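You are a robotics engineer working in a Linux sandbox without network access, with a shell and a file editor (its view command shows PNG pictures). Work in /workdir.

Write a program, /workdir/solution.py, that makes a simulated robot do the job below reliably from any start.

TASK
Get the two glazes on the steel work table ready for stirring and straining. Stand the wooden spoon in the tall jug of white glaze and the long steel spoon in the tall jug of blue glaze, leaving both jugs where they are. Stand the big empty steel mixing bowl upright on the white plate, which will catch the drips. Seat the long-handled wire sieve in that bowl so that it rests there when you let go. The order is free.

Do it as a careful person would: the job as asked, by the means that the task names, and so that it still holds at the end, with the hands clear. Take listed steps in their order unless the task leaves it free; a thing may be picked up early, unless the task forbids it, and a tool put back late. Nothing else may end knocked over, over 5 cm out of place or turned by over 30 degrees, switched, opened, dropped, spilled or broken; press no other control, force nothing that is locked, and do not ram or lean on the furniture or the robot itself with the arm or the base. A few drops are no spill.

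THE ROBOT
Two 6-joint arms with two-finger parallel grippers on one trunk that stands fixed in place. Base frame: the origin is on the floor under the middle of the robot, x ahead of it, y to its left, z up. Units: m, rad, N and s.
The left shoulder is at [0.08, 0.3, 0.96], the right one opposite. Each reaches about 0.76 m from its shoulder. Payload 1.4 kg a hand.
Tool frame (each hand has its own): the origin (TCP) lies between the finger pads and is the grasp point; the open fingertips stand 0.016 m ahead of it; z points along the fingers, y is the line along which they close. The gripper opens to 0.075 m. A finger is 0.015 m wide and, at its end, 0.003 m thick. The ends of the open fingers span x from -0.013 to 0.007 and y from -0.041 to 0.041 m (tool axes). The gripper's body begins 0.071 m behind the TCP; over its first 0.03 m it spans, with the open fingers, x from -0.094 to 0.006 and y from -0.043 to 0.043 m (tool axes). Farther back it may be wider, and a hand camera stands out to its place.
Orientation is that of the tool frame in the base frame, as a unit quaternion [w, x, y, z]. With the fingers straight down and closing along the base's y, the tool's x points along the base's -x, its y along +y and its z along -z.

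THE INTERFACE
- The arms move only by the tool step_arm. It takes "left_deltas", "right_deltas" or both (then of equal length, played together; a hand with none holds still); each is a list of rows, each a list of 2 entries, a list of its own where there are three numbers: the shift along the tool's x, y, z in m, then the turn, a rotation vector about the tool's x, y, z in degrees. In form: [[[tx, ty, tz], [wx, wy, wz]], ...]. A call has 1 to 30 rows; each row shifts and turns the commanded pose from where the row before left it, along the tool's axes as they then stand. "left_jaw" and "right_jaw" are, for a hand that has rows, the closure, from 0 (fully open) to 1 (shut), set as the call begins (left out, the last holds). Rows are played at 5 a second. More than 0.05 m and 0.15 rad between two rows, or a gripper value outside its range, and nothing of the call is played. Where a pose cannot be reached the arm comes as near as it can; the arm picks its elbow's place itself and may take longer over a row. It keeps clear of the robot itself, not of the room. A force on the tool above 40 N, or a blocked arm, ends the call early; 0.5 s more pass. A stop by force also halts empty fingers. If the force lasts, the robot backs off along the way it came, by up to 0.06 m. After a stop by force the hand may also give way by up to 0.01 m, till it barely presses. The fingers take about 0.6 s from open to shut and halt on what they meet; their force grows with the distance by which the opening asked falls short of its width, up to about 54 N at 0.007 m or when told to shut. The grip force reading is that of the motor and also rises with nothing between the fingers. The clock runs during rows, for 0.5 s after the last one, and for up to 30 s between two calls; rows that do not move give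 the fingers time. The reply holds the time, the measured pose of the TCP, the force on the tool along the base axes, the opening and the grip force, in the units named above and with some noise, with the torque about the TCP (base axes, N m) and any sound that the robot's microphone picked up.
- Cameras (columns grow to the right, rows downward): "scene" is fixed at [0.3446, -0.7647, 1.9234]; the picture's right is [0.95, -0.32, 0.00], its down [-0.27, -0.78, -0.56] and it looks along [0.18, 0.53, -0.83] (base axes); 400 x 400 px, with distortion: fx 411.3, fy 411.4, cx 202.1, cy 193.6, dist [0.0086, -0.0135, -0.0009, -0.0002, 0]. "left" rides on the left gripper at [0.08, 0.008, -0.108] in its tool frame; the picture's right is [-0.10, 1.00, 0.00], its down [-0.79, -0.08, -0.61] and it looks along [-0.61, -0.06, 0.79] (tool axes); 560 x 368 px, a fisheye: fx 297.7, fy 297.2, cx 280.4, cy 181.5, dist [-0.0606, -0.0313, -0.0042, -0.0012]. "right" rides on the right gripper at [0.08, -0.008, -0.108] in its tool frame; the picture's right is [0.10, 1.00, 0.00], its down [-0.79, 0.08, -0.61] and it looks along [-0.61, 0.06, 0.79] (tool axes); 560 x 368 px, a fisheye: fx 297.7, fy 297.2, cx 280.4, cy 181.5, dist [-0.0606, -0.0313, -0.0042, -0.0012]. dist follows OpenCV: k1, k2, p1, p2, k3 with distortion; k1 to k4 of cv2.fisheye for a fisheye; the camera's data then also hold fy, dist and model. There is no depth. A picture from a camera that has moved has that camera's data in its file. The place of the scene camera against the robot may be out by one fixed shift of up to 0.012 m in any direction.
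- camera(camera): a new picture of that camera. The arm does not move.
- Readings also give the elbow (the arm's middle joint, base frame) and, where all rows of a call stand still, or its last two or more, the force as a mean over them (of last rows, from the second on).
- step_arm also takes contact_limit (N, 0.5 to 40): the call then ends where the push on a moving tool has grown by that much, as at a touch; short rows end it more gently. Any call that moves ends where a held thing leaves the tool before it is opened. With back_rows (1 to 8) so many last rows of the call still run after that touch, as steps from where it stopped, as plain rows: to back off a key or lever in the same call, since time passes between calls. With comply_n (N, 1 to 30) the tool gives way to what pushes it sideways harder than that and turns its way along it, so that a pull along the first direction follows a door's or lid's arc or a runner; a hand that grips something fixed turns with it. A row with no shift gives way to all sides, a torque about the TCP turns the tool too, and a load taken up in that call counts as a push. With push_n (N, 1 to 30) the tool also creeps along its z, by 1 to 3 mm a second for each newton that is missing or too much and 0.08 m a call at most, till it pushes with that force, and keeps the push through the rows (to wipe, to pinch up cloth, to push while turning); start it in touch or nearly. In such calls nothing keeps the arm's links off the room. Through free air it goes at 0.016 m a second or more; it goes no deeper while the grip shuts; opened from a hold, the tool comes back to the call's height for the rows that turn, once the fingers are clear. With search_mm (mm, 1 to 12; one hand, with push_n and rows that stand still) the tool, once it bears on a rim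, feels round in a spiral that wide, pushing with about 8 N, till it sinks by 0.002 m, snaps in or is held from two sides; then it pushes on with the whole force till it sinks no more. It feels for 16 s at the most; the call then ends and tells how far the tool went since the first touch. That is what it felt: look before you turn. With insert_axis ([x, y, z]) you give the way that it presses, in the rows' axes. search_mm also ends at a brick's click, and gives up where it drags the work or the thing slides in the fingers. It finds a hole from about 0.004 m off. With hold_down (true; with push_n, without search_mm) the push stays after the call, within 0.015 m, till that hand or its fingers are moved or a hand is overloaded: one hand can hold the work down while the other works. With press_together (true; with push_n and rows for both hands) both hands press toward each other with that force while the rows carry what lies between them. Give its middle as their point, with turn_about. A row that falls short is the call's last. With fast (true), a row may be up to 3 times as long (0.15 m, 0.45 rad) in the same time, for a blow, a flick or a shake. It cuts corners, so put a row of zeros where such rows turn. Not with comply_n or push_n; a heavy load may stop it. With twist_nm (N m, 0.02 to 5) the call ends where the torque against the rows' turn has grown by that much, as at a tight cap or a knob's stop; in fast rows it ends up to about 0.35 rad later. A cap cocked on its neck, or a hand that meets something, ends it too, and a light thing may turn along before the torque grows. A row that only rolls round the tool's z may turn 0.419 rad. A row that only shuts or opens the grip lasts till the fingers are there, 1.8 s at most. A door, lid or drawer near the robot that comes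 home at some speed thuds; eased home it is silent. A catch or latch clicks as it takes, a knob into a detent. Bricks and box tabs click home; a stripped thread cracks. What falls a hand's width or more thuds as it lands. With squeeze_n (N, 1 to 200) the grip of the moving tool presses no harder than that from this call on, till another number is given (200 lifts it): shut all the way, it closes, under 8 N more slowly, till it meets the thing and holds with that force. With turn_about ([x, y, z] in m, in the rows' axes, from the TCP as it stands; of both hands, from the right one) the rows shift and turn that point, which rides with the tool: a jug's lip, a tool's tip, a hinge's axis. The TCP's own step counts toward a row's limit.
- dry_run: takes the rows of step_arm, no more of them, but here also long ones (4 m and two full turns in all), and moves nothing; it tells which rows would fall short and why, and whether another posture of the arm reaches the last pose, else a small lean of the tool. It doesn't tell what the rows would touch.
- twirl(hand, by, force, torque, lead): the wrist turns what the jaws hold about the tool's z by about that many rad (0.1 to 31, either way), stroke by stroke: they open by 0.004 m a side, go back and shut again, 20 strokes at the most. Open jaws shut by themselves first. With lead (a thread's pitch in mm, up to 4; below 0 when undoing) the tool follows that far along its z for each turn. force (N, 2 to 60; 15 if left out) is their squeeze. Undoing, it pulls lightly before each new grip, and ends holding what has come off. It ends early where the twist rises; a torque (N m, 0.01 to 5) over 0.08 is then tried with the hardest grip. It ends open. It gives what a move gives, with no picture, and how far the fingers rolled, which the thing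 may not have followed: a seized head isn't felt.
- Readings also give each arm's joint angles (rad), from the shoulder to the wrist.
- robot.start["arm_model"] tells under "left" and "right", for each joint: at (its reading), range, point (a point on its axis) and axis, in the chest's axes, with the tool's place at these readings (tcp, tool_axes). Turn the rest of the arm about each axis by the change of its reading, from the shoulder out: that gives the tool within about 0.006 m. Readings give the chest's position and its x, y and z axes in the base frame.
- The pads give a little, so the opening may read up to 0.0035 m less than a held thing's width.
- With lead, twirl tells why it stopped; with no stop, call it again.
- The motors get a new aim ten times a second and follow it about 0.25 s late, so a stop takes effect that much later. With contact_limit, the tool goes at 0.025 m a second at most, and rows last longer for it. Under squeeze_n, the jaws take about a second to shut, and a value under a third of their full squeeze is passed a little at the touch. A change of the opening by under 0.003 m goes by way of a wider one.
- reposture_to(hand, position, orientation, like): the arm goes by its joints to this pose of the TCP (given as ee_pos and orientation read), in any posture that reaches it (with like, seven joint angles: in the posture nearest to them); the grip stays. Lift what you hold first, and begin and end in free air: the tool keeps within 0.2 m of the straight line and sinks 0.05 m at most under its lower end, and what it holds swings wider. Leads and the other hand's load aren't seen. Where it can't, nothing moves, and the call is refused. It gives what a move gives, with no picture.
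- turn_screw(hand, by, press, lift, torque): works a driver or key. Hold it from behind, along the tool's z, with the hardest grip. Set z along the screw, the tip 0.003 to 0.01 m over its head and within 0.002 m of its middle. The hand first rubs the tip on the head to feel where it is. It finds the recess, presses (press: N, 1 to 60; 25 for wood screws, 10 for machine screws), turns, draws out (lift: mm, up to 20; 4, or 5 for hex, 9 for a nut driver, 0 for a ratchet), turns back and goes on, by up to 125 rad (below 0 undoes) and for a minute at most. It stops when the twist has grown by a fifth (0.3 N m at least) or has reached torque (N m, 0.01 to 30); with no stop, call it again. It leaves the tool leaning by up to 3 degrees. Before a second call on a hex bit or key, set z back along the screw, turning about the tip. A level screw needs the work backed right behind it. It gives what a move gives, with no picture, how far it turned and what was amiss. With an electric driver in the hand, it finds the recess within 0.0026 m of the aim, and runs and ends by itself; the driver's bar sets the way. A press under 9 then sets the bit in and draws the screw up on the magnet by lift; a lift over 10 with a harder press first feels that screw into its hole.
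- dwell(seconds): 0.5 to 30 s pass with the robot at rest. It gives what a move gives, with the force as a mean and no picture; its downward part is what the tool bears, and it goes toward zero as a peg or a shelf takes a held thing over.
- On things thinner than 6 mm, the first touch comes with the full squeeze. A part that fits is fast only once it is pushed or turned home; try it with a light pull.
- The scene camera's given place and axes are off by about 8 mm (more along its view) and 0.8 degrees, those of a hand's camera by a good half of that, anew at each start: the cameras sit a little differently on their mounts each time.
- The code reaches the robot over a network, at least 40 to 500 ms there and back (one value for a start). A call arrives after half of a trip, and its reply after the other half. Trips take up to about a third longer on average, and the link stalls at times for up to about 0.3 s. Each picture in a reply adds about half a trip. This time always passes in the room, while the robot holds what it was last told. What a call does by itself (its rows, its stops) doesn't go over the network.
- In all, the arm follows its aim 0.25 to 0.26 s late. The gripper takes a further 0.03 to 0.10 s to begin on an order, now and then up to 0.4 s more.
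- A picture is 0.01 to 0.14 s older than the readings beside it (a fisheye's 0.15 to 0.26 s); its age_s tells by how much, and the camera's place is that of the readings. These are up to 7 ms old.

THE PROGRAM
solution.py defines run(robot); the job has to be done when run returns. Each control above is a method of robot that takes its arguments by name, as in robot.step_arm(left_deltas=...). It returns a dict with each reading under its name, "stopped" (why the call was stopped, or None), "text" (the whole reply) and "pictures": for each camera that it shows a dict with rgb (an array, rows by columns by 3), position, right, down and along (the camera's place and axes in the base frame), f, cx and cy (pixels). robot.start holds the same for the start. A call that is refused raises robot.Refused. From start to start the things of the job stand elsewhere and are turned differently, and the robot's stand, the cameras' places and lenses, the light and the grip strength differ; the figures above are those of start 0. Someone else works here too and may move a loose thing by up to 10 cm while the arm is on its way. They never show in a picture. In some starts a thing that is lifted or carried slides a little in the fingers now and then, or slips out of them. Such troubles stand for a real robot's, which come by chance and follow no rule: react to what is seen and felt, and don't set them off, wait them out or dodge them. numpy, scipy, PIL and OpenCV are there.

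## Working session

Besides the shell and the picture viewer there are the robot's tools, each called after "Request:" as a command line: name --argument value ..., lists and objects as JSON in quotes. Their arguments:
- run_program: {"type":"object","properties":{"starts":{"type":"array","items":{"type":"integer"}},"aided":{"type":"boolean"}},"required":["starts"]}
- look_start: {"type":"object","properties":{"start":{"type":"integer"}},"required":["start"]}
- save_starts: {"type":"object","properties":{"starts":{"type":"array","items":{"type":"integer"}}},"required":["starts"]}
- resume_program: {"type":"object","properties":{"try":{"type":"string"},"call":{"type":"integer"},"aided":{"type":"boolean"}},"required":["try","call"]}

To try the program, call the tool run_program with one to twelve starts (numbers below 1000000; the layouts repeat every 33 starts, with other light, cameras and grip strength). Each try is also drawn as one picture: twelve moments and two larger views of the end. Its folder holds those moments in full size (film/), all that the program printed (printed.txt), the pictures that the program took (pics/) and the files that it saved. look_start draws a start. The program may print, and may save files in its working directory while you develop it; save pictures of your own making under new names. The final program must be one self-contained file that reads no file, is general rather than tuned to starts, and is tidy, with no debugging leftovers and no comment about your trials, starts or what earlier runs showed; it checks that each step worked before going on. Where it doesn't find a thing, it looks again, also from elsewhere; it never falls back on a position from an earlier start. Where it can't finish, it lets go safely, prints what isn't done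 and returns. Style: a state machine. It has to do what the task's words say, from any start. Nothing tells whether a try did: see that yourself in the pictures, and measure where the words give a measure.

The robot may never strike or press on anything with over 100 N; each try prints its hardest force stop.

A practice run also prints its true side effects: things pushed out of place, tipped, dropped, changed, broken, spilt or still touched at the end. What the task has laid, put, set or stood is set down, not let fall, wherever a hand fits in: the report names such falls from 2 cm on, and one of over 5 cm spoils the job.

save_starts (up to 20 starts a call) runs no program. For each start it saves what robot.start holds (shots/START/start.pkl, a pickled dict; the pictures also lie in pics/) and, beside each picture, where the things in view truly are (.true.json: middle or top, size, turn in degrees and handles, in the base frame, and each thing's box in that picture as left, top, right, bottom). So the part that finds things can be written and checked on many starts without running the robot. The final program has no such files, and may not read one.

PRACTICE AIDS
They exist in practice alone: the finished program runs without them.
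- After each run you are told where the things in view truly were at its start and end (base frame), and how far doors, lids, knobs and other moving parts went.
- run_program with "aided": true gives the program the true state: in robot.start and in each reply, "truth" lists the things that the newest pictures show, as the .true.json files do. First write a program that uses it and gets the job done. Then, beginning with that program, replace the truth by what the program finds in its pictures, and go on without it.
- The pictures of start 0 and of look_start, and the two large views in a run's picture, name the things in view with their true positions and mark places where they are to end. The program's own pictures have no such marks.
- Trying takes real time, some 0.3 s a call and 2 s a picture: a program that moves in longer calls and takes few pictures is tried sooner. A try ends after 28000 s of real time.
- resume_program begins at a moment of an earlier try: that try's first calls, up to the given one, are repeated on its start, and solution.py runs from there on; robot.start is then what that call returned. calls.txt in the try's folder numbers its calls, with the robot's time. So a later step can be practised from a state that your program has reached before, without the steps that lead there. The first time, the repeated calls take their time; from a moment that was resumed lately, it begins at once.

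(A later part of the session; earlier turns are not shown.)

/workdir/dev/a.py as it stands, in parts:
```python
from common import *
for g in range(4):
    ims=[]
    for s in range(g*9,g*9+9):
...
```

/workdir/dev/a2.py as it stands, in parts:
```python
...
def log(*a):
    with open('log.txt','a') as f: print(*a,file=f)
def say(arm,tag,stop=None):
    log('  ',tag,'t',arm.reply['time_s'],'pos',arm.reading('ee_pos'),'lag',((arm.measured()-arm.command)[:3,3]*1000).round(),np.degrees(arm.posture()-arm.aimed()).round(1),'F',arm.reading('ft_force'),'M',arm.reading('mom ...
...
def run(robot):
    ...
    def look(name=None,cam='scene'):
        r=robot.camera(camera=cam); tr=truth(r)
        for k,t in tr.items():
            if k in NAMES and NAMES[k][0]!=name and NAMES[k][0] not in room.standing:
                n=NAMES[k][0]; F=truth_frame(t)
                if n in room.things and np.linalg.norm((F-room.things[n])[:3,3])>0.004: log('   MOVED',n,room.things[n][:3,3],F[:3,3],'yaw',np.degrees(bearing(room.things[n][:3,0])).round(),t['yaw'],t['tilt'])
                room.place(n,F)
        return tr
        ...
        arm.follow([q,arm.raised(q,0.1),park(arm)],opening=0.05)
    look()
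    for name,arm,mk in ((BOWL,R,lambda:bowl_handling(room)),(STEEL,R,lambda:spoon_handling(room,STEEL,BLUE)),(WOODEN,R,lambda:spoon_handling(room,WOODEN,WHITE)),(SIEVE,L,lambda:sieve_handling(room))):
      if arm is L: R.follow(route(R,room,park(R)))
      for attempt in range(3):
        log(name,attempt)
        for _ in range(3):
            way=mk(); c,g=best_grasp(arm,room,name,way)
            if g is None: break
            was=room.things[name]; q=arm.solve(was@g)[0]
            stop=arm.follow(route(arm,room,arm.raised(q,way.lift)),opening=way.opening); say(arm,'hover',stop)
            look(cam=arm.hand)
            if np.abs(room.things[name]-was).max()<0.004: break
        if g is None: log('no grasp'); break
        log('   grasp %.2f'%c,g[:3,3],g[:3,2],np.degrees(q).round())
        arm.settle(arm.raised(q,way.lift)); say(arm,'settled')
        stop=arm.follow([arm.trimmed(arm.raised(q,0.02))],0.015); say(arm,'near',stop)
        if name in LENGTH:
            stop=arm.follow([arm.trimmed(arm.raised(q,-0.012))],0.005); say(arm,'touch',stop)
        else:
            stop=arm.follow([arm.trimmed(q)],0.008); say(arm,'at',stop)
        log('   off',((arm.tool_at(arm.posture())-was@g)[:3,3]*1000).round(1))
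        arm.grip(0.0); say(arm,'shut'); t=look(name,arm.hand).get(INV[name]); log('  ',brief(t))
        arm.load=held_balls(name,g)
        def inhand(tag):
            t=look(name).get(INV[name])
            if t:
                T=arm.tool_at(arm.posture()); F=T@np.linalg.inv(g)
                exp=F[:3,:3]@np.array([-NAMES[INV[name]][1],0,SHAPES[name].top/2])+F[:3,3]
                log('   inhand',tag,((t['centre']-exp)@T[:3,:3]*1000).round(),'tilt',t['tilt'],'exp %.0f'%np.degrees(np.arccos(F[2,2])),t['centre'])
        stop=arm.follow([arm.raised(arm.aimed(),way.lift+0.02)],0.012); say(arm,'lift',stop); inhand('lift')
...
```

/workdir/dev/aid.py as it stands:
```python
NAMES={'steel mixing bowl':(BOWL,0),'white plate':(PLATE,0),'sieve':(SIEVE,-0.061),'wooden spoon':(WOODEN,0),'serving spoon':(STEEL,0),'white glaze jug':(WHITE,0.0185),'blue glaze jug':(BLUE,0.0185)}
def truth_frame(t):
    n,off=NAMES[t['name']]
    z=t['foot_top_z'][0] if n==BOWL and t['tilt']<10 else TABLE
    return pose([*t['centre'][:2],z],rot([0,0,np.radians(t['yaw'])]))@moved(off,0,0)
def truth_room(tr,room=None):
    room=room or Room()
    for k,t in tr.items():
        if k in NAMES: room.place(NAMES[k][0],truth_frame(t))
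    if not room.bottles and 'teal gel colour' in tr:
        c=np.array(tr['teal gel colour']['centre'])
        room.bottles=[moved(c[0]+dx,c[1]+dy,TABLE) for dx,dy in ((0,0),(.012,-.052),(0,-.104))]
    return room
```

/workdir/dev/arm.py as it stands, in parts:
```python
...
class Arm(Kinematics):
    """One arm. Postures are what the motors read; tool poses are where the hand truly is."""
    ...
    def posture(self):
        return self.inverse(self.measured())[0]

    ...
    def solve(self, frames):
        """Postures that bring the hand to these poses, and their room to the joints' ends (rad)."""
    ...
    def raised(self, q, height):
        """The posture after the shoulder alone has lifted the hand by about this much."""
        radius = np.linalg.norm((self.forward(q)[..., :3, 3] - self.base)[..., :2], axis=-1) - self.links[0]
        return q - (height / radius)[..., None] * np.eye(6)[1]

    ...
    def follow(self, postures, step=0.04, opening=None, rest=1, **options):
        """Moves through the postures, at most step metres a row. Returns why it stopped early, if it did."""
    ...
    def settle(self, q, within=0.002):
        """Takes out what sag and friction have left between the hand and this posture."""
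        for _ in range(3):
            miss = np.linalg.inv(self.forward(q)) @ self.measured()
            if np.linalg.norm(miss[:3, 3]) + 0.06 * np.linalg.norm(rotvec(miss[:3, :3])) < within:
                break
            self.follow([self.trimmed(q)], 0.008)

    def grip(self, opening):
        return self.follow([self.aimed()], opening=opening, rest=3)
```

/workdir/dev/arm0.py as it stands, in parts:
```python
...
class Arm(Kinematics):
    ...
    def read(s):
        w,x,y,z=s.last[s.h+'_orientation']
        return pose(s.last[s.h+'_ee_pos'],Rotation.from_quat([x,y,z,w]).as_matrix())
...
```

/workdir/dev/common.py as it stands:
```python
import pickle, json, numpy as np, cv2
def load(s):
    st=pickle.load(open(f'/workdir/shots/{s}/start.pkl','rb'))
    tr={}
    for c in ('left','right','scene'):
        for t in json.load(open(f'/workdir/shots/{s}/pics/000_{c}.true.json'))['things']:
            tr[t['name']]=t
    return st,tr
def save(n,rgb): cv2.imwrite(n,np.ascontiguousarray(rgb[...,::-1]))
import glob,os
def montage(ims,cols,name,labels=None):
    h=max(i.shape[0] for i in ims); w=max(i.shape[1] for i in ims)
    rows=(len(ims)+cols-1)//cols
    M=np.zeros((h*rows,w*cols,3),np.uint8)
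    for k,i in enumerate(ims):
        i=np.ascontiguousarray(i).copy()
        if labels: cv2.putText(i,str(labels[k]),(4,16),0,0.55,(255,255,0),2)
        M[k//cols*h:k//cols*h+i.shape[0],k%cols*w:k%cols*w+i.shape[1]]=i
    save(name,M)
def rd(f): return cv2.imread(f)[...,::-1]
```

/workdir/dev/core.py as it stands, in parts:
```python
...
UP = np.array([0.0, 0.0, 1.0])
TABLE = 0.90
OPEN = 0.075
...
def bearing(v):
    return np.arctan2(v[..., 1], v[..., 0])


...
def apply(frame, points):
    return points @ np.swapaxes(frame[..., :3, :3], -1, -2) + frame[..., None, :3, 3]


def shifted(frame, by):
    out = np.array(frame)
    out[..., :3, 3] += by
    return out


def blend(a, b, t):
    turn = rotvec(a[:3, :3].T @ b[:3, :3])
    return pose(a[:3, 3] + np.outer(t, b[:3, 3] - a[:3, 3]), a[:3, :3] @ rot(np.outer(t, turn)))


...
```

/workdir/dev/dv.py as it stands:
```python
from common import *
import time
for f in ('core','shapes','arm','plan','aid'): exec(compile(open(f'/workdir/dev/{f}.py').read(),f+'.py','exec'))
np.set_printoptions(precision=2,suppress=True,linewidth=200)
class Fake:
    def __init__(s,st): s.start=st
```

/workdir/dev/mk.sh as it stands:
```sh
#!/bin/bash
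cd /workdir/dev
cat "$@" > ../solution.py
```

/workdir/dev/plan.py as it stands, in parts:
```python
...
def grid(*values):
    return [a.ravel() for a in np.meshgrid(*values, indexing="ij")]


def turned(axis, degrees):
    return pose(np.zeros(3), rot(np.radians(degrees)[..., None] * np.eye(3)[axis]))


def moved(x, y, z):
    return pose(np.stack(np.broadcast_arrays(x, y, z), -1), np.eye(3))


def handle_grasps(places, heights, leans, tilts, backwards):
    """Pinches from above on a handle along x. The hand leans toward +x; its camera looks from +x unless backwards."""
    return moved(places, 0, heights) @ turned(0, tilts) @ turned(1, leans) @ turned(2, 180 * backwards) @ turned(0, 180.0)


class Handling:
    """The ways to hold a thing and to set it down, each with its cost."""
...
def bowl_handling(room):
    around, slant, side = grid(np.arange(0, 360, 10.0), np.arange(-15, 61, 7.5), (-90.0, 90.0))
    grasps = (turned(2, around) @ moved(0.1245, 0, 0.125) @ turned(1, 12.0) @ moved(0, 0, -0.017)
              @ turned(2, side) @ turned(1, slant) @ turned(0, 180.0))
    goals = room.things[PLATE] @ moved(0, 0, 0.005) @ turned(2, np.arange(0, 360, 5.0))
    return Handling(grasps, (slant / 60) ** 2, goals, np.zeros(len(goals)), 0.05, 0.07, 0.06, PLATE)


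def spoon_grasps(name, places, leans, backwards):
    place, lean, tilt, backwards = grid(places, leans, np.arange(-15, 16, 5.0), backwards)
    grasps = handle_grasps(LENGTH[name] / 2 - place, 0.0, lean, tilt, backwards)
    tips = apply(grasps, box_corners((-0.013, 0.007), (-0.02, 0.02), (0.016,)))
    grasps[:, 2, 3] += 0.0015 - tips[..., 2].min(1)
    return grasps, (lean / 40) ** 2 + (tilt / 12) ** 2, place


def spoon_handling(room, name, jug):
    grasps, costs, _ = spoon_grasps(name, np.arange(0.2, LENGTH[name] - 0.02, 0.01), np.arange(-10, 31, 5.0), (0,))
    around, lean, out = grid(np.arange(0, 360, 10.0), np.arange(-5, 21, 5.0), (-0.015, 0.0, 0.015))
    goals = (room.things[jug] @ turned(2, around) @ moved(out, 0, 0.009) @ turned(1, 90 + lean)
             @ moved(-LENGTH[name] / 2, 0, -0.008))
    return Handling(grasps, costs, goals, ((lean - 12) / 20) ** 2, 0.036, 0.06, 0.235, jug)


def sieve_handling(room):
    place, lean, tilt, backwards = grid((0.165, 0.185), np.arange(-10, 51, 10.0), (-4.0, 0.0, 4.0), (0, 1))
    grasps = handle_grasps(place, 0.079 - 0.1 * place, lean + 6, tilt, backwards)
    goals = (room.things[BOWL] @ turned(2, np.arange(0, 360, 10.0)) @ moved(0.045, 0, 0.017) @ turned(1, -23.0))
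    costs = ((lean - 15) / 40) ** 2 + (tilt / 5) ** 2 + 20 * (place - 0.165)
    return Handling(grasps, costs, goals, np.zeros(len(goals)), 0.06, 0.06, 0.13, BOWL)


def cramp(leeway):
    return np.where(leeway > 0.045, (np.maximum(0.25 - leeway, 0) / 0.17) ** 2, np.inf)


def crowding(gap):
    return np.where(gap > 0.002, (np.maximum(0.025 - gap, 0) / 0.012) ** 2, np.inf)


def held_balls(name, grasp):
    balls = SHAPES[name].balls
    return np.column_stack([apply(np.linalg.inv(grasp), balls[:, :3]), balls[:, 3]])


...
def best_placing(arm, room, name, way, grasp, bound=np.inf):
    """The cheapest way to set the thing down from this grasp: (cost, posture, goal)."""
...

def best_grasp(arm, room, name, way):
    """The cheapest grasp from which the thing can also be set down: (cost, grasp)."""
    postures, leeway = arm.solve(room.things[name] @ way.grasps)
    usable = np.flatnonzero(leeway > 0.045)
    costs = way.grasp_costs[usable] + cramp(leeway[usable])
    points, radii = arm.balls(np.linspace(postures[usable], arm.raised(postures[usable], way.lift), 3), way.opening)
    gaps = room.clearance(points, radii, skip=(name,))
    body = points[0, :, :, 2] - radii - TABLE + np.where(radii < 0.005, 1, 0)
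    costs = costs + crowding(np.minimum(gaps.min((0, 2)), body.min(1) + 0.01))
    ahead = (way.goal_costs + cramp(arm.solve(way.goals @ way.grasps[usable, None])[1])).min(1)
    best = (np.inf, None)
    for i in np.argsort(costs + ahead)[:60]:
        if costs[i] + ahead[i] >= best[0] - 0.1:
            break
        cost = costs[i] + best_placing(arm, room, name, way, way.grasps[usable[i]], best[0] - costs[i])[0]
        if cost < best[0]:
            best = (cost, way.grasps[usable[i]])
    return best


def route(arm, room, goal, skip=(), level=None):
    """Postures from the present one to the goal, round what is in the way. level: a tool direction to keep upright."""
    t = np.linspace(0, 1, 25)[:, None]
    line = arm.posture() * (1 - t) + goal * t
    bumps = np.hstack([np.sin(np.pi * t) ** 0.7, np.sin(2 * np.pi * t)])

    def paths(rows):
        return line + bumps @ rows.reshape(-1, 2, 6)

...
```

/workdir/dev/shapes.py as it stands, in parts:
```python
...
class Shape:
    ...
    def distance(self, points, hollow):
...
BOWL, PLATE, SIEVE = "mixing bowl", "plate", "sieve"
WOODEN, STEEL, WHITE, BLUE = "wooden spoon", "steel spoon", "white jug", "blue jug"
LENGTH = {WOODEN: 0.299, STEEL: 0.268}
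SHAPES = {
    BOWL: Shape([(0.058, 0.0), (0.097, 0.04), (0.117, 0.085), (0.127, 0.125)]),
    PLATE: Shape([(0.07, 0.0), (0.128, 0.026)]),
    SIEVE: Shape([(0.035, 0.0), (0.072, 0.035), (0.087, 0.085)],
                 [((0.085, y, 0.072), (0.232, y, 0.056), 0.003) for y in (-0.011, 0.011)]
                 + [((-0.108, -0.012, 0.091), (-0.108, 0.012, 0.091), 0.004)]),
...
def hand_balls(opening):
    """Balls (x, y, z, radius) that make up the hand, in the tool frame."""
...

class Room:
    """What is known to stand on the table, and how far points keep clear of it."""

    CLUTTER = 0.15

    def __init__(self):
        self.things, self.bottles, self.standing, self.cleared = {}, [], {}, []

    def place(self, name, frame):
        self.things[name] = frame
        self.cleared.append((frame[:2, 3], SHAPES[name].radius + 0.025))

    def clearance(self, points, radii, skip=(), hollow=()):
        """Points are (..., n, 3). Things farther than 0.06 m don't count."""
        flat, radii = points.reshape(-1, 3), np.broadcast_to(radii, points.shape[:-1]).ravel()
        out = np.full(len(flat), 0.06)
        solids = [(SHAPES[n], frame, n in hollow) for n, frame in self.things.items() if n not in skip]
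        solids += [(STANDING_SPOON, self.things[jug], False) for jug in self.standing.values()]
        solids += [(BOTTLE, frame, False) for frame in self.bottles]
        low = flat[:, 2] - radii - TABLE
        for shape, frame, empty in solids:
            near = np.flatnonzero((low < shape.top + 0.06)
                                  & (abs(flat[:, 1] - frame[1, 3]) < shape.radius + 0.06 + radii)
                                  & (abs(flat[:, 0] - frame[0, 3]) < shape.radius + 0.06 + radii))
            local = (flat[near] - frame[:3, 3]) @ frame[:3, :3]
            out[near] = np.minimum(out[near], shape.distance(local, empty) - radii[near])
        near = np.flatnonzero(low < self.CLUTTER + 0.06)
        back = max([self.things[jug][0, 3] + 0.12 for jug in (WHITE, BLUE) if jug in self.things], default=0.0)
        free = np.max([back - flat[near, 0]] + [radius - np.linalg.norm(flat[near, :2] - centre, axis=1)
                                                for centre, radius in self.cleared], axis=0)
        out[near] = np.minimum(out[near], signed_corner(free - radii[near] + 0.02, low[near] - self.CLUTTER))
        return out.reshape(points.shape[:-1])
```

```bash
cd /workdir/dev; python - <<'E'
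s=open('plan.py').read()
a=s.index('def sieve_handling(room):'); b=s.index('def cramp(')
s=s[:a]+'''def sieve_grasps(leans, backwards):
    lean, tilt, backwards = grid(leans, (-4.0, 0.0, 4.0), backwards)
    return handle_grasps(0.165, 0.0625, lean + 6, tilt, backwards), ((lean - 40) / 30) ** 2 + (tilt / 5) ** 2


def sieve_handling(room):
    goals = (room.things[BOWL] @ turned(2, np.arange(0, 360, 10.0)) @ moved(0.045, 0, 0.017) @ turned(1, -23.0))
    return Handling(*sieve_grasps(np.arange(20, 51, 5.0), (0,)), goals, np.zeros(len(goals)), 0.06, 0.06, 0.13, BOWL)


def turning_handling(arm, room, name, way):
    """Ways to lay a spoon or the sieve down elsewhere, where the arm can take it up as way needs."""
    if name == SIEVE:
        grasps, costs = sieve_grasps(np.arange(-10, 51, 5.0), (0, 1))
        costs = costs / 3
    else:
        grasps, costs = spoon_grasps(name, np.arange(0.11, 0.22, 0.025), np.arange(-30, 31, 10.0), (0, 1))
    now, front = room.things[name], min(room.things[n][0, 3] for n in (name, WHITE, BLUE))
    x, y, yaw = grid(front + np.arange(0, 0.19, 0.03), now[1, 3] + np.arange(-0.12, 0.13, 0.03), np.arange(0, 360, 15.0))
    goals = moved(x, y, TABLE) @ turned(2, yaw)
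    balls = SHAPES[name].balls
    points = apply(goals, balls[:, :3])
    on_table = points[:, balls[:, 2] < 0.02, 0].min(1) > front - 0.04
    gaps = room.clearance(points, balls[:, 3], skip=(name,)).min(1)
    goals, gaps = goals[on_table & (gaps > 0.012)], gaps[on_table & (gaps > 0.012)]
    ahead = way.grasp_costs + onward(arm, way, way.grasps)
    few = np.argsort(ahead)[:40]
    again = (ahead[few] + cramp(arm.solve(goals[:, None] @ way.grasps[few])[1])).min(1)
    again += crowding(gaps / 2) + 4 * np.linalg.norm((goals - now)[:, :3, 3], axis=1) + 0.3 * (1 - goals[:, :3, 0] @ now[:3, 0])
    few = np.argsort(again)[:300]
    return Handling(grasps, costs, goals[few], again[few], way.opening, 0.06, 0.05, None)


'''+s[b:]
s=s.replace("(tilt / 12) ** 2, place\n","(tilt / 12) ** 2\n").replace("grasps, costs, _ = spoon_grasps","grasps, costs = spoon_grasps")
s=s.replace("def held_balls(",'''def onward(arm, way, grasps):
    """For each grasp, the least that setting the thing down can cost."""
    return (way.goal_costs + cramp(arm.solve(way.goals @ grasps[:, None])[1])).min(1, initial=np.inf)


def held_balls(''')
s=s.replace("    ahead = (way.goal_costs + cramp(arm.solve(way.goals @ way.grasps[usable, None])[1])).min(1)\n","""    own = SHAPES[name].distance(apply(way.grasps[usable], HAND_BODY[:, :3]).reshape(-1, 3), True)
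    costs += crowding((own.reshape(len(usable), len(HAND_BODY)) - HAND_BODY[:, 3]).min(1) + 0.005)
    ahead = onward(arm, way, way.grasps[usable])
""")
open('plan.py','w').write(s)
s=open('shapes.py').read()
s=s.replace("class Room:","HAND_BODY = hand_balls(OPEN)[hand_balls(OPEN)[:, 2] < -0.07]\n\n\nclass Room:")
open('shapes.py','w').write(s)
E
cat > p1.py <<'E'
from dv import *
import sys
for s in map(int,sys.argv[1:]):
    st,tr=load(s); room=truth_room(tr); R=Arm(Fake(st),'right'); L=Arm(Fake(st),'left')
    if PLATE not in room.things: room.place(PLATE,moved(.465,.11,.9))
    for name,arm,mk in ((BOWL,R,lambda:bowl_handling(room)),(STEEL,R,lambda:spoon_handling(room,STEEL,BLUE)),(WOODEN,R,lambda:spoon_handling(room,WOODEN,WHITE)),(SIEVE,L,lambda:sieve_handling(room))):
      for k in range(2):
        t=time.time(); way=mk(); c,g=best_grasp(arm,room,name,way); tag=''
        if g is None and name!=BOWL: way=turning_handling(arm,room,name,way); c,g=best_grasp(arm,room,name,way); tag='TURN'
        F=room.things[name]
        if g is None: print(s,name,'NONE',F[:2,3],np.degrees(bearing(F[:3,0])).round()); break
        c2,q,goal=best_placing(arm,room,name,way,g); q0=arm.solve(F@g)[0]
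        print(s,name,tag,'%.2f %.2f'%(c,c2),F[:2,3],np.degrees(bearing(F[:3,0])).round(),(g[:3,3]*1000).round(),g[:3,2].round(2),g[0,0].round(1),np.degrees(q0).round(),np.degrees(q).round(),goal[:2,3],np.degrees(bearing(goal[:3,0])).round(),'%.1fs'%(time.time()-t))
        if not tag: break
        room.place(name,goal)
      if name==BOWL: room.place(BOWL,room.things[PLATE]@moved(0,0,.005))
      elif name in LENGTH: del room.things[name]; room.standing[name]=mk().target
E
python p1.py $(seq 0 32) | grep -A1 -E 'TURN|NONE' | grep -v '^--'
```

```text
0 sieve TURN 2.50 0.13 [0.48 0.42] 95.0 [165.   0.  62.] [ 0.07 -0.07 -1.  ] 1.0 [ 30.  46.  31.  97.   2. 114.] [27. 20. 72. 87.  6. 57.] [0.48 0.42] 150.0 0.1s
0 sieve  0.00 0.00 [0.48 0.42] 150.0 [165.   0.  62.] [-0.72 -0.   -0.69] 0.7 [ 50.   8.  90.  71. -45.  76.] [-8. -1. 77. 82. -8. 20.] [0.48 0.18] 150.0 0.0s
4 sieve NONE [0.51 0.43] 85.0
5 mixing bowl  0.78 0.01 [ 0.7  -0.45] 90.0 [ 93.  78. 108.] [ 0.41 -0.69 -0.6 ] -0.5 [-13.  35.  51.  49.  34. -44.] [ 45.  42.  38.  52.  28. -38.] [0.56 0.16] 140.0 0.1s
8 sieve NONE [0.52 0.42] 89.0
9 mixing bowl  0.56 0.00 [ 0.65 -0.45] 90.0 [ 78.  93. 108.] [ 0.45 -0.57 -0.69] -0.6 [-16.  28.  57.  64.  36. -60.] [ 51.  38.  42.  57.  19. -36.] [0.52 0.16] 130.0 0.1s
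11 sieve TURN 2.26 0.06 [0.52 0.55] -93.0 [165.   0.  62.] [-0.1   0.07 -0.99] 1.0 [ 14.  45.  31.  98.   5. -73.] [ 20.  27.  61.  85.   1. -40.] [0.52 0.55] -120.0 0.2s
11 sieve  0.00 0.00 [0.52 0.55] -120.0 [165.   0.  62.] [-0.72 -0.   -0.69] 0.7 [  5.   6.  96.  48.  36. -45.] [-8. -1. 77. 82. -8. 20.] [0.48 0.18] 150.0 0.0s
13 sieve TURN 1.27 0.01 [0.48 0.59] -91.0 [165.   0.  62.] [-0.1   0.07 -0.99] 1.0 [ 20.  37.  45.  92.   4. -69.] [ 23.  29.  58.  87.   2. -52.] [0.48 0.59] -105.0 0.2s
13 sieve TURN 0.72 0.01 [0.48 0.59] -105.0 [165.   0.  62.] [-0.19  0.07 -0.98] 1.0 [ 21.  26.  62.  82.   7. -54.] [ 26.  19.  71.  78.   3. -35.] [0.48 0.59] -120.0 0.2s
14 mixing bowl  1.14 0.13 [ 0.7 -0.4] 90.0 [ 93.  78. 108.] [ 0.48 -0.73 -0.49] -0.5 [ -8.  28.  66.  32.  35. -37.] [ 47.  48.  33.  43.  31. -33.] [0.56 0.21] 140.0 0.0s
16 sieve TURN 2.28 0.04 [0.52 0.56] -91.0 [165.   0.  62.] [-0.1   0.07 -0.99] 1.0 [ 15.  45.  31.  98.   5. -74.] [ 21.  28.  59.  86.   1. -39.] [0.52 0.56] -120.0 0.2s
16 sieve  0.00 0.00 [0.52 0.56] -120.0 [165.   0.  62.] [-0.72 -0.   -0.69] 0.7 [  7.   6.  96.  47.  35. -43.] [-8. -1. 77. 82. -8. 20.] [0.48 0.18] 150.0 0.0s
19 sieve TURN 1.02 0.01 [0.47 0.54] -93.0 [165.   0.  62.] [-0.1   0.07 -0.99] 1.0 [ 15.  29.  57.  88.   5. -72.] [ 17.  23.  67.  84.   3. -58.] [0.47 0.54] -105.0 0.2s
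19 sieve  3.52 0.00 [0.47 0.54] -105.0 [165.   0.  62.] [-0.83 -0.   -0.56] 0.6 [ -5.  13.  90.  63.  55. -72.] [-14. -12.  91.  69.  -3.   5.] [0.47 0.18] 160.0 0.0s
21 sieve NONE [0.54 0.54] -89.0
22 mixing bowl  0.78 0.01 [ 0.65 -0.4 ] 90.0 [ 41. 114. 108.] [ 0.7  -0.39 -0.6 ] -0.6 [-20.  36.  46.  86.  52. -89.] [ 51.  43.  38.  51.  27. -37.] [0.52 0.21] 115.0 0.1s
22 sieve NONE [0.47 0.46] 86.0
23 mixing bowl  0.56 0.00 [ 0.65 -0.45] 90.0 [ 78.  93. 108.] [ 0.45 -0.57 -0.69] -0.6 [-16.  28.  57.  64.  36. -60.] [ 51.  38.  42.  57.  19. -36.] [0.52 0.16] 130.0 0.1s
23 sieve NONE [0.53 0.43] 89.0
24 mixing bowl  1.14 0.13 [ 0.7 -0.4] 90.0 [ 60. 105. 108.] [ 0.7  -0.52 -0.49] -0.5 [-16.  37.  48.  62.  55. -66.] [ 47.  48.  33.  43.  31. -33.] [0.56 0.21] 120.0 0.0s
26 sieve NONE [0.5  0.42] 95.0
27 mixing bowl  0.54 0.00 [ 0.66 -0.53] -3.0 [-78.  93. 108.] [ 0.57  0.26 -0.78] -0.5 [-18.  42.  33.  74.  24. -52.] [ 54.  25.  59.  59.  13. -36.] [0.47 0.11] 50.0 0.1s
27 steel spoon TURN 1.40 0.65 [ 0.67 -0.4 ] -3.0 [-76.   0.  21.] [ 0.5   0.08 -0.86] -0.9 [-13.  46.  43.  62.   9.  -6.] [-25.  44.  43.  86.  30. -67.] [ 0.56 -0.4 ] 45.0 1.0s
27 steel spoon  0.11 0.07 [ 0.56 -0.4 ] 45.0 [-106.    0.   19.] [ 0.09 -0.   -1.  ] 1.0 [-30.  38.  54.  86.   5. 105.] [ 24. -24. 123. -14.   2.   0.] [ 0.46 -0.11] 26.0 0.4s
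29 sieve TURN 2.33 0.16 [0.46 0.37] 90.0 [165.   0.  62.] [ 0.07 -0.   -1.  ] 1.0 [ 24.  40.  42.  96.   4. 115.] [25. 20. 71. 90.  4. 70.] [0.47 0.37] 135.0 0.1s
29 sieve  0.00 0.00 [0.47 0.37] 135.0 [165.   0.  62.] [-0.72 -0.   -0.69] 0.7 [ 48.  16.  81.  86. -46.  94.] [-21.  -9.  85.  81.  -3.   8.] [0.43 0.13] 150.0 0.0s
31 sieve NONE [0.48 0.43] 94.0
32 mixing bowl  2.19 1.18 [ 0.65 -0.33] 2.0 [-60. 105. 108.] [ 0.8   0.34 -0.49] -0.3 [  4.  18.  83.  20.  19. -25.] [ 60.  56.  19.  47.  24. -28.] [0.47 0.31] 65.0 0.1s
32 steel spoon TURN 1.15 0.59 [ 0.65 -0.2 ] 2.0 [-76.   0.  19.] [ 0.5   0.   -0.87] -0.9 [11. 40. 53. 57. -5.  8.] [ -8.  44.  44.  80.  28. -65.] [ 0.59 -0.26] 60.0 1.0s
32 steel spoon  0.10 0.01 [ 0.59 -0.26] 60.0 [-106.    0.   20.] [ 0.17 -0.   -0.98] 1.0 [-15.  42.  49.  86.  10. 105.] [ 49.   3.  96.  -9. -13.   0.] [0.46 0.09] 36.0 0.3s
```

```bash
cd /workdir/dev; python - <<'E'
s=open('plan.py').read()
a=s.index('def sieve_grasps('); b=s.index('def cramp(')
s=s[:a]+'''def sieve_grasps(places, leans, tilts, backwards):
    place, lean, tilt, backwards = grid(places, leans, tilts, backwards)
    return handle_grasps(place, 0.079 - 0.1 * place, lean + 6, tilt, backwards), lean, tilt


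def sieve_handling(room):
    grasps, lean, tilt = sieve_grasps((0.165,), np.arange(20, 51, 5.0), (-4.0, 0.0, 4.0), (0,))
    goals = room.things[BOWL] @ turned(2, np.arange(0, 360, 10.0)) @ moved(0.045, 0, 0.017) @ turned(1, -23.0)
    return Handling(grasps, ((lean - 40) / 30) ** 2 + (tilt / 5) ** 2, goals, np.zeros(len(goals)), 0.06, 0.06, 0.13, BOWL)


def turning_handling(arm, room, name, way):
    """Ways to slide a spoon or the sieve round on the table till the arm can take it up as way needs."""
    if name == SIEVE:
        grasps, lean, tilt = sieve_grasps((0.18, 0.2), np.arange(-30, 41, 10.0), np.arange(-20, 21, 5.0), (0, 1))
        costs, shifts = (lean / 60) ** 2 + (tilt / 20) ** 2, (0.0,)
    else:
        grasps, costs = spoon_grasps(name, np.arange(0.11, 0.22, 0.025), np.arange(-30, 31, 10.0), (0, 1))
        shifts = np.arange(-0.12, 0.13, 0.04)
    now, balls = room.things[name], SHAPES[name].balls
    x, y, yaw = grid(shifts, shifts, np.arange(-105, 106, 15.0))
    part = np.linspace(0, 1, 9)[:, None]
    sweep = moved(part * x, part * y, 0) @ now @ turned(2, part * yaw)
    points = apply(sweep, balls[:, :3])
    gaps = room.clearance(points, balls[:, 3], skip=(name,)).min(-1)
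    front = points[..., balls[:, 2] < 0.02, 0].min(-1)
    free = (gaps[1:].min(0) >= np.minimum(gaps[0], 0.012)) & (front[-1] >= np.minimum(front[0], room.front()))
    goals, ahead = sweep[-1, free], way.grasp_costs + onward(arm, way, way.grasps)
    few = np.argsort(ahead)[:40]
    again = (ahead[few] + cramp(arm.solve(goals[:, None] @ way.grasps[few])[1] - 0.1)).min(1)
    again += crowding(gaps[-1, free] / 2) + (4 * np.hypot(x, y) + abs(yaw) / 200)[free]
    few = np.argsort(again)[:300]
    return Handling(grasps, costs, goals[few], again[few], way.opening, 0.06, 0.06, None)


'''+s[b:]
open('plan.py','w').write(s)
s=open('shapes.py').read()
s=s.replace("    def clearance(self","""    def front(self):
        \"\"\"How near to the robot the table surely reaches.\"\"\"
        return min(self.things[jug][0, 3] for jug in (WHITE, BLUE)) - 0.04

    def clearance(self""")
open('shapes.py','w').write(s)
E
python p1.py $(seq 0 32) | grep -A1 -E 'TURN|NONE' | grep -v -E '^--|bowl'
```

```text
Traceback (most recent call last):
  File "/workdir/dev/p1.py", line 9, in <module>
    if g is None and name!=BOWL: way=turning_handling(arm,room,name,way); c,g=best_grasp(arm,room,name,way); tag='TURN'
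                                     ~~~~~~~~~~~~~~~~^^^^^^^^^^^^^^^^^^^
  File "plan.py", line 86, in turning_handling
    sweep = moved(part * x, part * y, 0) @ now @ turned(2, part * yaw)
                                                 ~~~~~~^^^^^^^^^^^^^^^
  File "plan.py", line 20, in turned
    return pose(np.zeros(3), rot(np.radians(degrees)[..., None] * np.eye(3)[axis]))
                             ~~~^^^^^^^^^^^^^^^^^^^^^^^^^^^^^^^^^^^^^^^^^^^^^^^^^^
  File "core.py", line 13, in rot
    return Rotation.from_rotvec(vector).as_matrix()
           ~~~~~~~~~~~~~~~~~~~~^^^^^^^^
  File "scipy/spatial/transform/_rotation.pyx", line 1280, in scipy.spatial.transform._rotation.Rotation.from_rotvec
ValueError: Expected `rot_vec` to have shape (3,) or (N, 3), got (9, 15, 3)
```

```bash
cd /workdir/dev; python - <<'E'
s=open('core.py').read()
s=s.replace("    return Rotation.from_rotvec(vector).as_matrix()","    return Rotation.from_rotvec(np.reshape(vector, (-1, 3))).as_matrix().reshape(*np.shape(vector), 3)")
open('core.py','w').write(s)
E
python p1.py $(seq 0 32) | grep -A1 -E 'TURN|NONE' | grep -v -E '^--|bowl'
```

```text
0 sieve TURN 0.93 0.39 [0.48 0.42] 95.0 [200.   0.  59.] [ 0.41 -0.16 -0.9 ] -0.9 [ 37.  44.  36.  79.  15. -57.] [  37.   14.   79.   82.   26. -104.] [0.48 0.42] 140.0 0.0s
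0 sieve  0.00 0.00 [0.48 0.42] 140.0 [165.   0.  62.] [-0.72 -0.   -0.69] 0.7 [ 51.  21.  74.  86. -46.  91.] [-8. -1. 77. 82. -8. 20.] [0.48 0.18] 150.0 0.0s
4 sieve TURN 3.07 1.17 [0.51 0.43] 85.0 [200.   0.  59.] [ 0.41 -0.31 -0.86] -0.9 [ 37.  52.  24.  73.   5. -50.] [  34.   10.   86.   74.   29. -113.] [0.51 0.43] 145.0 0.0s
4 sieve  0.00 0.00 [0.51 0.43] 145.0 [165.   0.  62.] [-0.72 -0.   -0.69] 0.7 [ 49.  20.  76.  78. -46.  82.] [-8. -1. 77. 82. -8. 20.] [0.48 0.18] 150.0 0.0s
8 sieve TURN 2.45 1.20 [0.52 0.42] 89.0 [180.   0.  61.] [ 0.41 -0.31 -0.86] -0.9 [ 34.  43.  40.  67.   9. -57.] [  32.   16.   79.   71.   28. -103.] [0.52 0.42] 134.0 0.0s
8 sieve  0.41 0.00 [0.52 0.42] 134.0 [165.   0.  62.] [-0.66 -0.   -0.75] 0.8 [ 45.  33.  55.  93. -41.  92.] [-15.   2.  74.  87.  -1.   4.] [0.47 0.18] 160.0 0.0s
11 sieve TURN 0.35 0.07 [0.52 0.55] -93.0 [200.   0.  59.] [ 0.07  0.17 -0.98] 1.0 [ 14.  37.  48.  87.  -7. -73.] [ 17.  30.  59.  85.  -9. -55.] [0.52 0.55] -108.0 0.0s
11 sieve TURN 0.06 0.00 [0.52 0.55] -108.0 [180.   0.  61.] [-0.1   0.09 -0.99] 1.0 [ 15.  31.  55.  87.   2. -57.] [ 15.  31.  55.  87.   2. -57.] [0.52 0.55] -108.0 0.0s
13 sieve TURN 0.35 0.07 [0.48 0.59] -91.0 [180.   0.  61.] [ 0.07  0.17 -0.98] 1.0 [ 23.  33.  53.  86.  -8. -67.] [ 26.  28.  61.  86. -10. -48.] [0.48 0.59] -106.0 0.0s
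13 sieve TURN 0.06 0.00 [0.48 0.59] -106.0 [180.   0.  61.] [-0.1   0.09 -0.99] 1.0 [ 21.  25.  63.  84.   2. -53.] [ 21.  25.  63.  84.   2. -53.] [0.48 0.59] -106.0 0.0s
16 sieve TURN 0.35 0.07 [0.52 0.56] -91.0 [200.   0.  59.] [ 0.07  0.17 -0.98] 1.0 [ 15.  37.  47.  87.  -7. -74.] [ 18.  30.  59.  85.  -9. -56.] [0.52 0.56] -106.0 0.0s
16 sieve TURN 0.06 0.00 [0.52 0.56] -106.0 [180.   0.  61.] [-0.1   0.09 -0.99] 1.0 [ 16.  31.  55.  87.   2. -58.] [ 16.  31.  55.  87.   2. -58.] [0.52 0.56] -106.0 0.0s
19 sieve TURN 0.49 0.40 [0.47 0.54] -93.0 [200.   0.  59.] [ 0.07  0.09 -0.99] 1.0 [ 14.  29.  60.  87.  -5. -73.] [34. 16. 79. 91. -4.  7.] [0.47 0.54] -153.0 0.0s
19 sieve  0.00 0.00 [0.47 0.54] -153.0 [165.   0.  62.] [-0.72 -0.   -0.69] 0.7 [ 34. -21. 122.  34.  -5.   5.] [-8. -1. 77. 82. -8. 20.] [0.48 0.18] 150.0 0.0s
21 sieve TURN 0.48 0.15 [0.54 0.54] -89.0 [200.   0.  59.] [ 0.07  0.17 -0.98] 1.0 [ 12.  43.  38.  90.  -6. -79.] [ 19.  28.  61.  87. -10. -42.] [0.54 0.54] -119.0 0.0s
21 sieve  0.00 0.00 [0.54 0.54] -119.0 [165.   0.  62.] [-0.72 -0.   -0.69] 0.7 [  3.  11.  90.  51.  38. -48.] [-8. -1. 77. 82. -8. 20.] [0.48 0.18] 150.0 0.0s
22 sieve TURN 1.70 0.69 [0.47 0.46] 86.0 [180.   0.  61.] [ 0.41 -0.24 -0.88] -0.9 [ 40.  47.  31.  74.   7. -48.] [  39.   12.   83.   78.   27. -109.] [0.47 0.46] 146.0 0.0s
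22 sieve  0.00 0.00 [0.47 0.46] 146.0 [165.   0.  62.] [-0.72 -0.   -0.69] 0.7 [ 56.  21.  74.  85. -46.  90.] [  2.  -1.  77.  84. -12.  30.] [0.48 0.23] 150.0 0.0s
23 sieve TURN 3.00 1.52 [0.53 0.43] 89.0 [180.   0.  61.] [ 0.41 -0.31 -0.86] -0.9 [ 35.  48.  31.  71.   8. -56.] [  33.   19.   75.   71.   27. -102.] [0.53 0.43] 134.0 0.0s
23 sieve  0.71 0.00 [0.53 0.43] 134.0 [165.   0.  62.] [-0.66 -0.05 -0.75] 0.8 [ 46.  33.  55.  89. -41.  92.] [-11.   2.  73.  86.  -3.  20.] [0.48 0.18] 150.0 0.0s
26 sieve TURN 1.20 0.39 [0.5  0.42] 95.0 [200.   0.  59.] [ 0.41 -0.24 -0.88] -0.9 [ 37.  42.  40.  73.  13. -58.] [  36.   13.   81.   77.   27. -106.] [0.5  0.42] 140.0 0.0s
26 sieve  0.00 0.00 [0.5  0.42] 140.0 [165.   0.  62.] [-0.72 -0.   -0.69] 0.7 [ 49.  23.  71.  85. -46.  89.] [-8. -1. 77. 82. -8. 20.] [0.48 0.18] 150.0 0.0s
27 steel spoon TURN 2.17 1.18 [ 0.67 -0.4 ] -3.0 [-76.   0.  19.] [ 0.5   0.   -0.87] -0.9 [-11.  45.  45.  61.   4.  -7.] [-26.  46.  40.  89.  30. -82.] [ 0.55 -0.4 ] 57.0 1.1s
27 steel spoon  0.29 0.10 [ 0.55 -0.4 ] 57.0 [-96.   0.  20.] [ 0.09 -0.09 -0.99] 1.0 [-30.  40.  51.  83.   5.  93.] [ 21. -23. 124. -17.  10.   0.] [ 0.46 -0.11] 26.0 1.0s
29 sieve TURN 0.67 0.42 [0.46 0.37] 90.0 [180.   0.  61.] [ 0.24 -0.08 -0.97] -1.0 [ 33.  43.  35.  90.   9. -56.] [ 36.  11.  83.  84.  15. -99.] [0.46 0.37] 135.0 0.0s
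29 sieve  0.00 0.00 [0.46 0.37] 135.0 [165.   0.  62.] [-0.72 -0.   -0.69] 0.7 [ 49.  16.  82.  87. -46.  95.] [-21.  -9.  85.  81.  -3.   8.] [0.43 0.13] 150.0 0.0s
31 sieve TURN 1.20 0.70 [0.48 0.43] 94.0 [180.   0.  61.] [ 0.41 -0.16 -0.9 ] -0.9 [ 36.  42.  39.  78.  15. -57.] [  36.   17.   76.   84.   26. -105.] [0.48 0.43] 139.0 0.0s
31 sieve  0.03 0.00 [0.48 0.43] 139.0 [165.   0.  62.] [-0.72 -0.   -0.69] 0.7 [ 52.  24.  70.  89. -46.  94.] [-8. -1. 77. 82. -8. 20.] [0.48 0.18] 150.0 0.0s
32 steel spoon TURN 1.58 1.02 [ 0.65 -0.2 ] 2.0 [-51.   0.  19.] [ 0.5   0.   -0.87] -0.9 [11. 47. 41. 63. -4.  8.] [ -8.  44.  45.  80.  28. -67.] [ 0.57 -0.28] 62.0 1.2s
32 steel spoon  0.04 0.01 [ 0.57 -0.28] 62.0 [-106.    0.   19.] [ 0.09 -0.   -1.  ] 1.0 [-16.  42.  48.  88.   5. 102.] [ 49.   3. 101. -19. -13.  -1.] [0.46 0.09] 36.0 0.4s
```

```bash
cd /workdir/dev; python - <<'E'
s=open('plan.py').read()
a=s.index("    goals, ahead = sweep[-1, free]"); b=s.index('def cramp(')
s=s[:a]+'''    goals = sweep[-1, free]
    effort = crowding(gaps[-1, free] / 2) + (4 * np.hypot(x, y) + abs(yaw) / 300)[free]
    ahead = way.grasp_costs + onward(arm, way, way.grasps)
    few = np.argsort(ahead)[:30]
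    poses = goals[:, None] @ way.grasps[few]
    best = np.argsort(effort + (ahead[few] + cramp(arm.solve(poses)[1] - 0.1)).min(1))[:60]
    again = ahead[few] + picking_costs(arm, room, name, way, poses[best].reshape(-1, 4, 4), 0.1).reshape(-1, len(few))
    return Handling(grasps, costs, goals[best], effort[best] + again.min(1), way.opening, 0.06, 0.06, None)


'''+s[b:]
a=s.index("def best_grasp("); b=s.index("def route(")
s=s[:a]+'''def picking_costs(arm, room, name, way, poses, spare=0.0):
    """What it costs the open hand to come down to each of these poses."""
    postures, leeway = arm.solve(poses)
    costs = cramp(leeway - spare)
    usable = np.isfinite(costs)
    points, radii = arm.balls(np.linspace(postures[usable], arm.raised(postures[usable], way.lift), 3), way.opening)
    gaps = room.clearance(points, radii, skip=(name,)).min((0, 2))
    above = (points[0, :, :, 2] - radii - TABLE)[:, radii >= 0.005].min(1)
    costs[usable] += crowding(np.minimum(gaps, above + 0.01))
    return costs


def best_grasp(arm, room, name, way):
    """The cheapest grasp from which the thing can also be set down: (cost, grasp)."""
    own = SHAPES[name].distance(apply(way.grasps, HAND_BODY[:, :3]).reshape(-1, 3), True)
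    costs = way.grasp_costs + crowding((own.reshape(-1, len(HAND_BODY)) - HAND_BODY[:, 3]).min(1) + 0.005)
    costs += picking_costs(arm, room, name, way, room.things[name] @ way.grasps)
    grasps, costs = way.grasps[np.isfinite(costs)], costs[np.isfinite(costs)]
    least, best = costs + onward(arm, way, grasps), (np.inf, None)
    for i in np.argsort(least)[:60]:
        if least[i] >= best[0] - 0.1:
            break
        cost = costs[i] + best_placing(arm, room, name, way, grasps[i], best[0] - costs[i])[0]
        if cost < best[0]:
            best = (cost, grasps[i])
    return best


'''+s[b:]
open('plan.py','w').write(s)
s=open('a2.py').read()
s=s.replace("""            if g is None: break
            was""","""            turning=c>3 and name!=BOWL
            if turning:
                way2=turning_handling(arm,room,name,way); c2,g2=best_grasp(arm,room,name,way2)
                if c2+2.5<c: way,c,g=way2,c2,g2
                else: turning=False
            if g is None: break
            was""")
s=s.replace("""        arm.grip(0.0); say(arm,'shut')""","""        if turning:
            arm.grip(0.034 if name==SIEVE else 0.0); say(arm,'fork'); look(name,arm.hand)
            goal=best_placing(arm,room,name,way,g)[2]; up=0.0 if name==SIEVE else 0.015
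            P=arm.solve(shifted(blend(was,goal,np.linspace(0,1,7)),UP*up)@g)[0]
            stop=arm.follow([arm.raised(P[0],0.004),*arm.raised(P,0.004),P[-1],arm.raised(P[-1],-up)],0.012); say(arm,'slid',stop)
            arm.grip(way.opening); arm.follow([arm.raised(arm.posture(),0.08)],0.015)
            log('   wanted',goal[:2,3],np.degrees(bearing(goal[:3,0]))); look(); continue
        arm.grip(0.0); say(arm,'shut')""")
s=s.replace("range(3):\n        log(name","range(4):\n        log(name")
open('a2.py','w').write(s)
E
python p1.py $(seq 0 32) | grep -A1 -E 'TURN|NONE' | grep -v -E '^--|bowl' | cut -c1-48,75-; ./mk.sh core.py shapes.py arm.py plan.py aid.py a2.py
```

```text
0 sieve TURN 0.86 0.32 [0.48 0.42] 95.0 [200.    ] -0.9 [ 37.  44.  36.  79.  15. -57.] [  37.   14.   79.   82.   26. -104.] [0.48 0.42] 140.0 0.0s
0 sieve  0.00 0.00 [0.48 0.42] 140.0 [165.   0. 0.7 [ 51.  21.  74.  86. -46.  91.] [-8. -1. 77. 82. -8. 20.] [0.48 0.18] 150.0 0.0s
4 sieve TURN 2.97 1.07 [0.51 0.43] 85.0 [200.   6] -0.9 [ 37.  52.  24.  73.   5. -50.] [  34.   10.   86.   74.   29. -113.] [0.51 0.43] 145.0 0.0s
4 sieve  0.00 0.00 [0.51 0.43] 145.0 [165.   0. 0.7 [ 49.  20.  76.  78. -46.  82.] [-8. -1. 77. 82. -8. 20.] [0.48 0.18] 150.0 0.0s
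8 sieve TURN 2.38 1.13 [0.52 0.42] 89.0 [180.   6] -0.9 [ 34.  43.  40.  67.   9. -57.] [  32.   16.   79.   71.   28. -103.] [0.52 0.42] 134.0 0.0s
8 sieve  0.41 0.00 [0.52 0.42] 134.0 [165.   0. 0.8 [ 45.  33.  55.  93. -41.  92.] [-15.   2.  74.  87.  -1.   4.] [0.47 0.18] 160.0 0.0s
11 sieve TURN 0.38 0.10 [0.52 0.55] -93.0 [200. .98] 1.0 [ 14.  37.  48.  87.  -7. -73.] [ 22.  26.  65.  87. -10. -35.] [0.52 0.55] -123.0 0.0s
11 sieve  0.00 0.00 [0.52 0.55] -123.0 [165.   0] 0.7 [  6.   4.  98.  45.  34. -40.] [-8. -1. 77. 82. -8. 20.] [0.48 0.18] 150.0 0.0s
13 sieve TURN 0.38 0.10 [0.48 0.59] -91.0 [200. .98] 1.0 [ 20.  31.  57.  84.  -7. -69.] [ 29.  22.  71.  86. -11. -30.] [0.48 0.59] -121.0 0.0s
13 sieve  0.00 0.00 [0.48 0.59] -121.0 [165.   0] 0.7 [ 13.  -2. 104.  41.  31. -35.] [  2.  -1.  77.  84. -12.  30.] [0.48 0.23] 150.0 0.0s
16 sieve TURN 0.38 0.10 [0.52 0.56] -91.0 [200. .98] 1.0 [ 15.  37.  47.  87.  -7. -74.] [ 23.  26.  65.  86. -10. -36.] [0.52 0.56] -121.0 0.0s
16 sieve  0.00 0.00 [0.52 0.56] -121.0 [165.   0] 0.7 [  7.   5.  97.  46.  34. -41.] [-8. -1. 77. 82. -8. 20.] [0.48 0.18] 150.0 0.0s
19 sieve TURN 0.39 0.30 [0.47 0.54] -93.0 [200. .99] 1.0 [ 14.  29.  60.  87.  -5. -73.] [34. 16. 79. 91. -4.  7.] [0.47 0.54] -153.0 0.0s
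19 sieve  0.00 0.00 [0.47 0.54] -153.0 [165.   0] 0.7 [ 34. -21. 122.  34.  -5.   5.] [-8. -1. 77. 82. -8. 20.] [0.48 0.18] 150.0 0.0s
21 sieve TURN 0.44 0.10 [0.54 0.54] -89.0 [200. .98] 1.0 [ 12.  43.  38.  90.  -6. -79.] [ 19.  28.  61.  87. -10. -42.] [0.54 0.54] -119.0 0.0s
21 sieve  0.00 0.00 [0.54 0.54] -119.0 [165.   0] 0.7 [  3.  11.  90.  51.  38. -48.] [-8. -1. 77. 82. -8. 20.] [0.48 0.18] 150.0 0.0s
22 sieve TURN 1.60 0.59 [0.47 0.46] 86.0 [180.  88] -0.9 [ 40.  47.  31.  74.   7. -48.] [  39.   12.   83.   78.   27. -109.] [0.47 0.46] 146.0 0.0s
22 sieve  0.00 0.00 [0.47 0.46] 146.0 [165.   0. 0.7 [ 56.  21.  74.  85. -46.  90.] [  2.  -1.  77.  84. -12.  30.] [0.48 0.23] 150.0 0.0s
23 sieve TURN 2.93 1.45 [0.53 0.43] 89.0 [180.  86] -0.9 [ 35.  48.  31.  71.   8. -56.] [  33.   19.   75.   71.   27. -102.] [0.53 0.43] 134.0 0.0s
23 sieve  0.71 0.00 [0.53 0.43] 134.0 [165.   0. 0.8 [ 46.  33.  55.  89. -41.  92.] [-11.   2.  73.  86.  -3.  20.] [0.48 0.18] 150.0 0.0s
26 sieve TURN 1.13 0.31 [0.5  0.42] 95.0 [200.  88] -0.9 [ 37.  42.  40.  73.  13. -58.] [  36.   13.   81.   77.   27. -106.] [0.5  0.42] 140.0 0.0s
26 sieve  0.00 0.00 [0.5  0.42] 140.0 [165.   0. 0.7 [ 49.  23.  71.  85. -46.  89.] [-8. -1. 77. 82. -8. 20.] [0.48 0.18] 150.0 0.0s
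27 steel spoon TURN 2.55 1.56 [ 0.67 -0.4 ] -3.00.   -0.87] -0.9 [-11.  45.  45.  61.   4.  -7.] [-27.  51.  32.  85.  28. -66.] [ 0.59 -0.44] 42.0 1.1s
27 steel spoon  0.17 0.01 [ 0.59 -0.44] 42.0 [-1.   -0.98] 1.0 [-33.  48.  39.  90.  10. 105.] [ 24. -24. 118.  -4.   2.  -0.] [ 0.46 -0.11] 26.0 0.3s
29 sieve TURN 0.59 0.34 [0.46 0.37] 90.0 [180.  97] -1.0 [ 33.  43.  35.  90.   9. -56.] [ 36.  11.  83.  84.  15. -99.] [0.46 0.37] 135.0 0.0s
29 sieve  0.00 0.00 [0.46 0.37] 135.0 [165.   0. 0.7 [ 49.  16.  82.  87. -46.  95.] [-21.  -9.  85.  81.  -3.   8.] [0.43 0.13] 150.0 0.0s
31 sieve TURN 1.12 0.62 [0.48 0.43] 94.0 [180.  9 ] -0.9 [ 36.  42.  39.  78.  15. -57.] [  36.   17.   76.   84.   26. -105.] [0.48 0.43] 139.0 0.0s
31 sieve  0.03 0.00 [0.48 0.43] 139.0 [165.   0. 0.7 [ 52.  24.  70.  89. -46.  94.] [-8. -1. 77. 82. -8. 20.] [0.48 0.18] 150.0 0.0s
32 steel spoon TURN 1.51 0.94 [ 0.65 -0.2 ] 2.0 .   -0.87] -0.9 [11. 40. 53. 57. -5.  8.] [ -8.  40.  51.  86.  30. -84.] [ 0.53 -0.24] 77.0 1.1s
32 steel spoon  0.04 0.01 [ 0.53 -0.24] 77.0 [-1.   -1.  ] 1.0 [-13.  41.  51.  89.   5.  90.] [ 49.   3. 101. -19. -13.  -1.] [0.46 0.09] 36.0 0.8s
```

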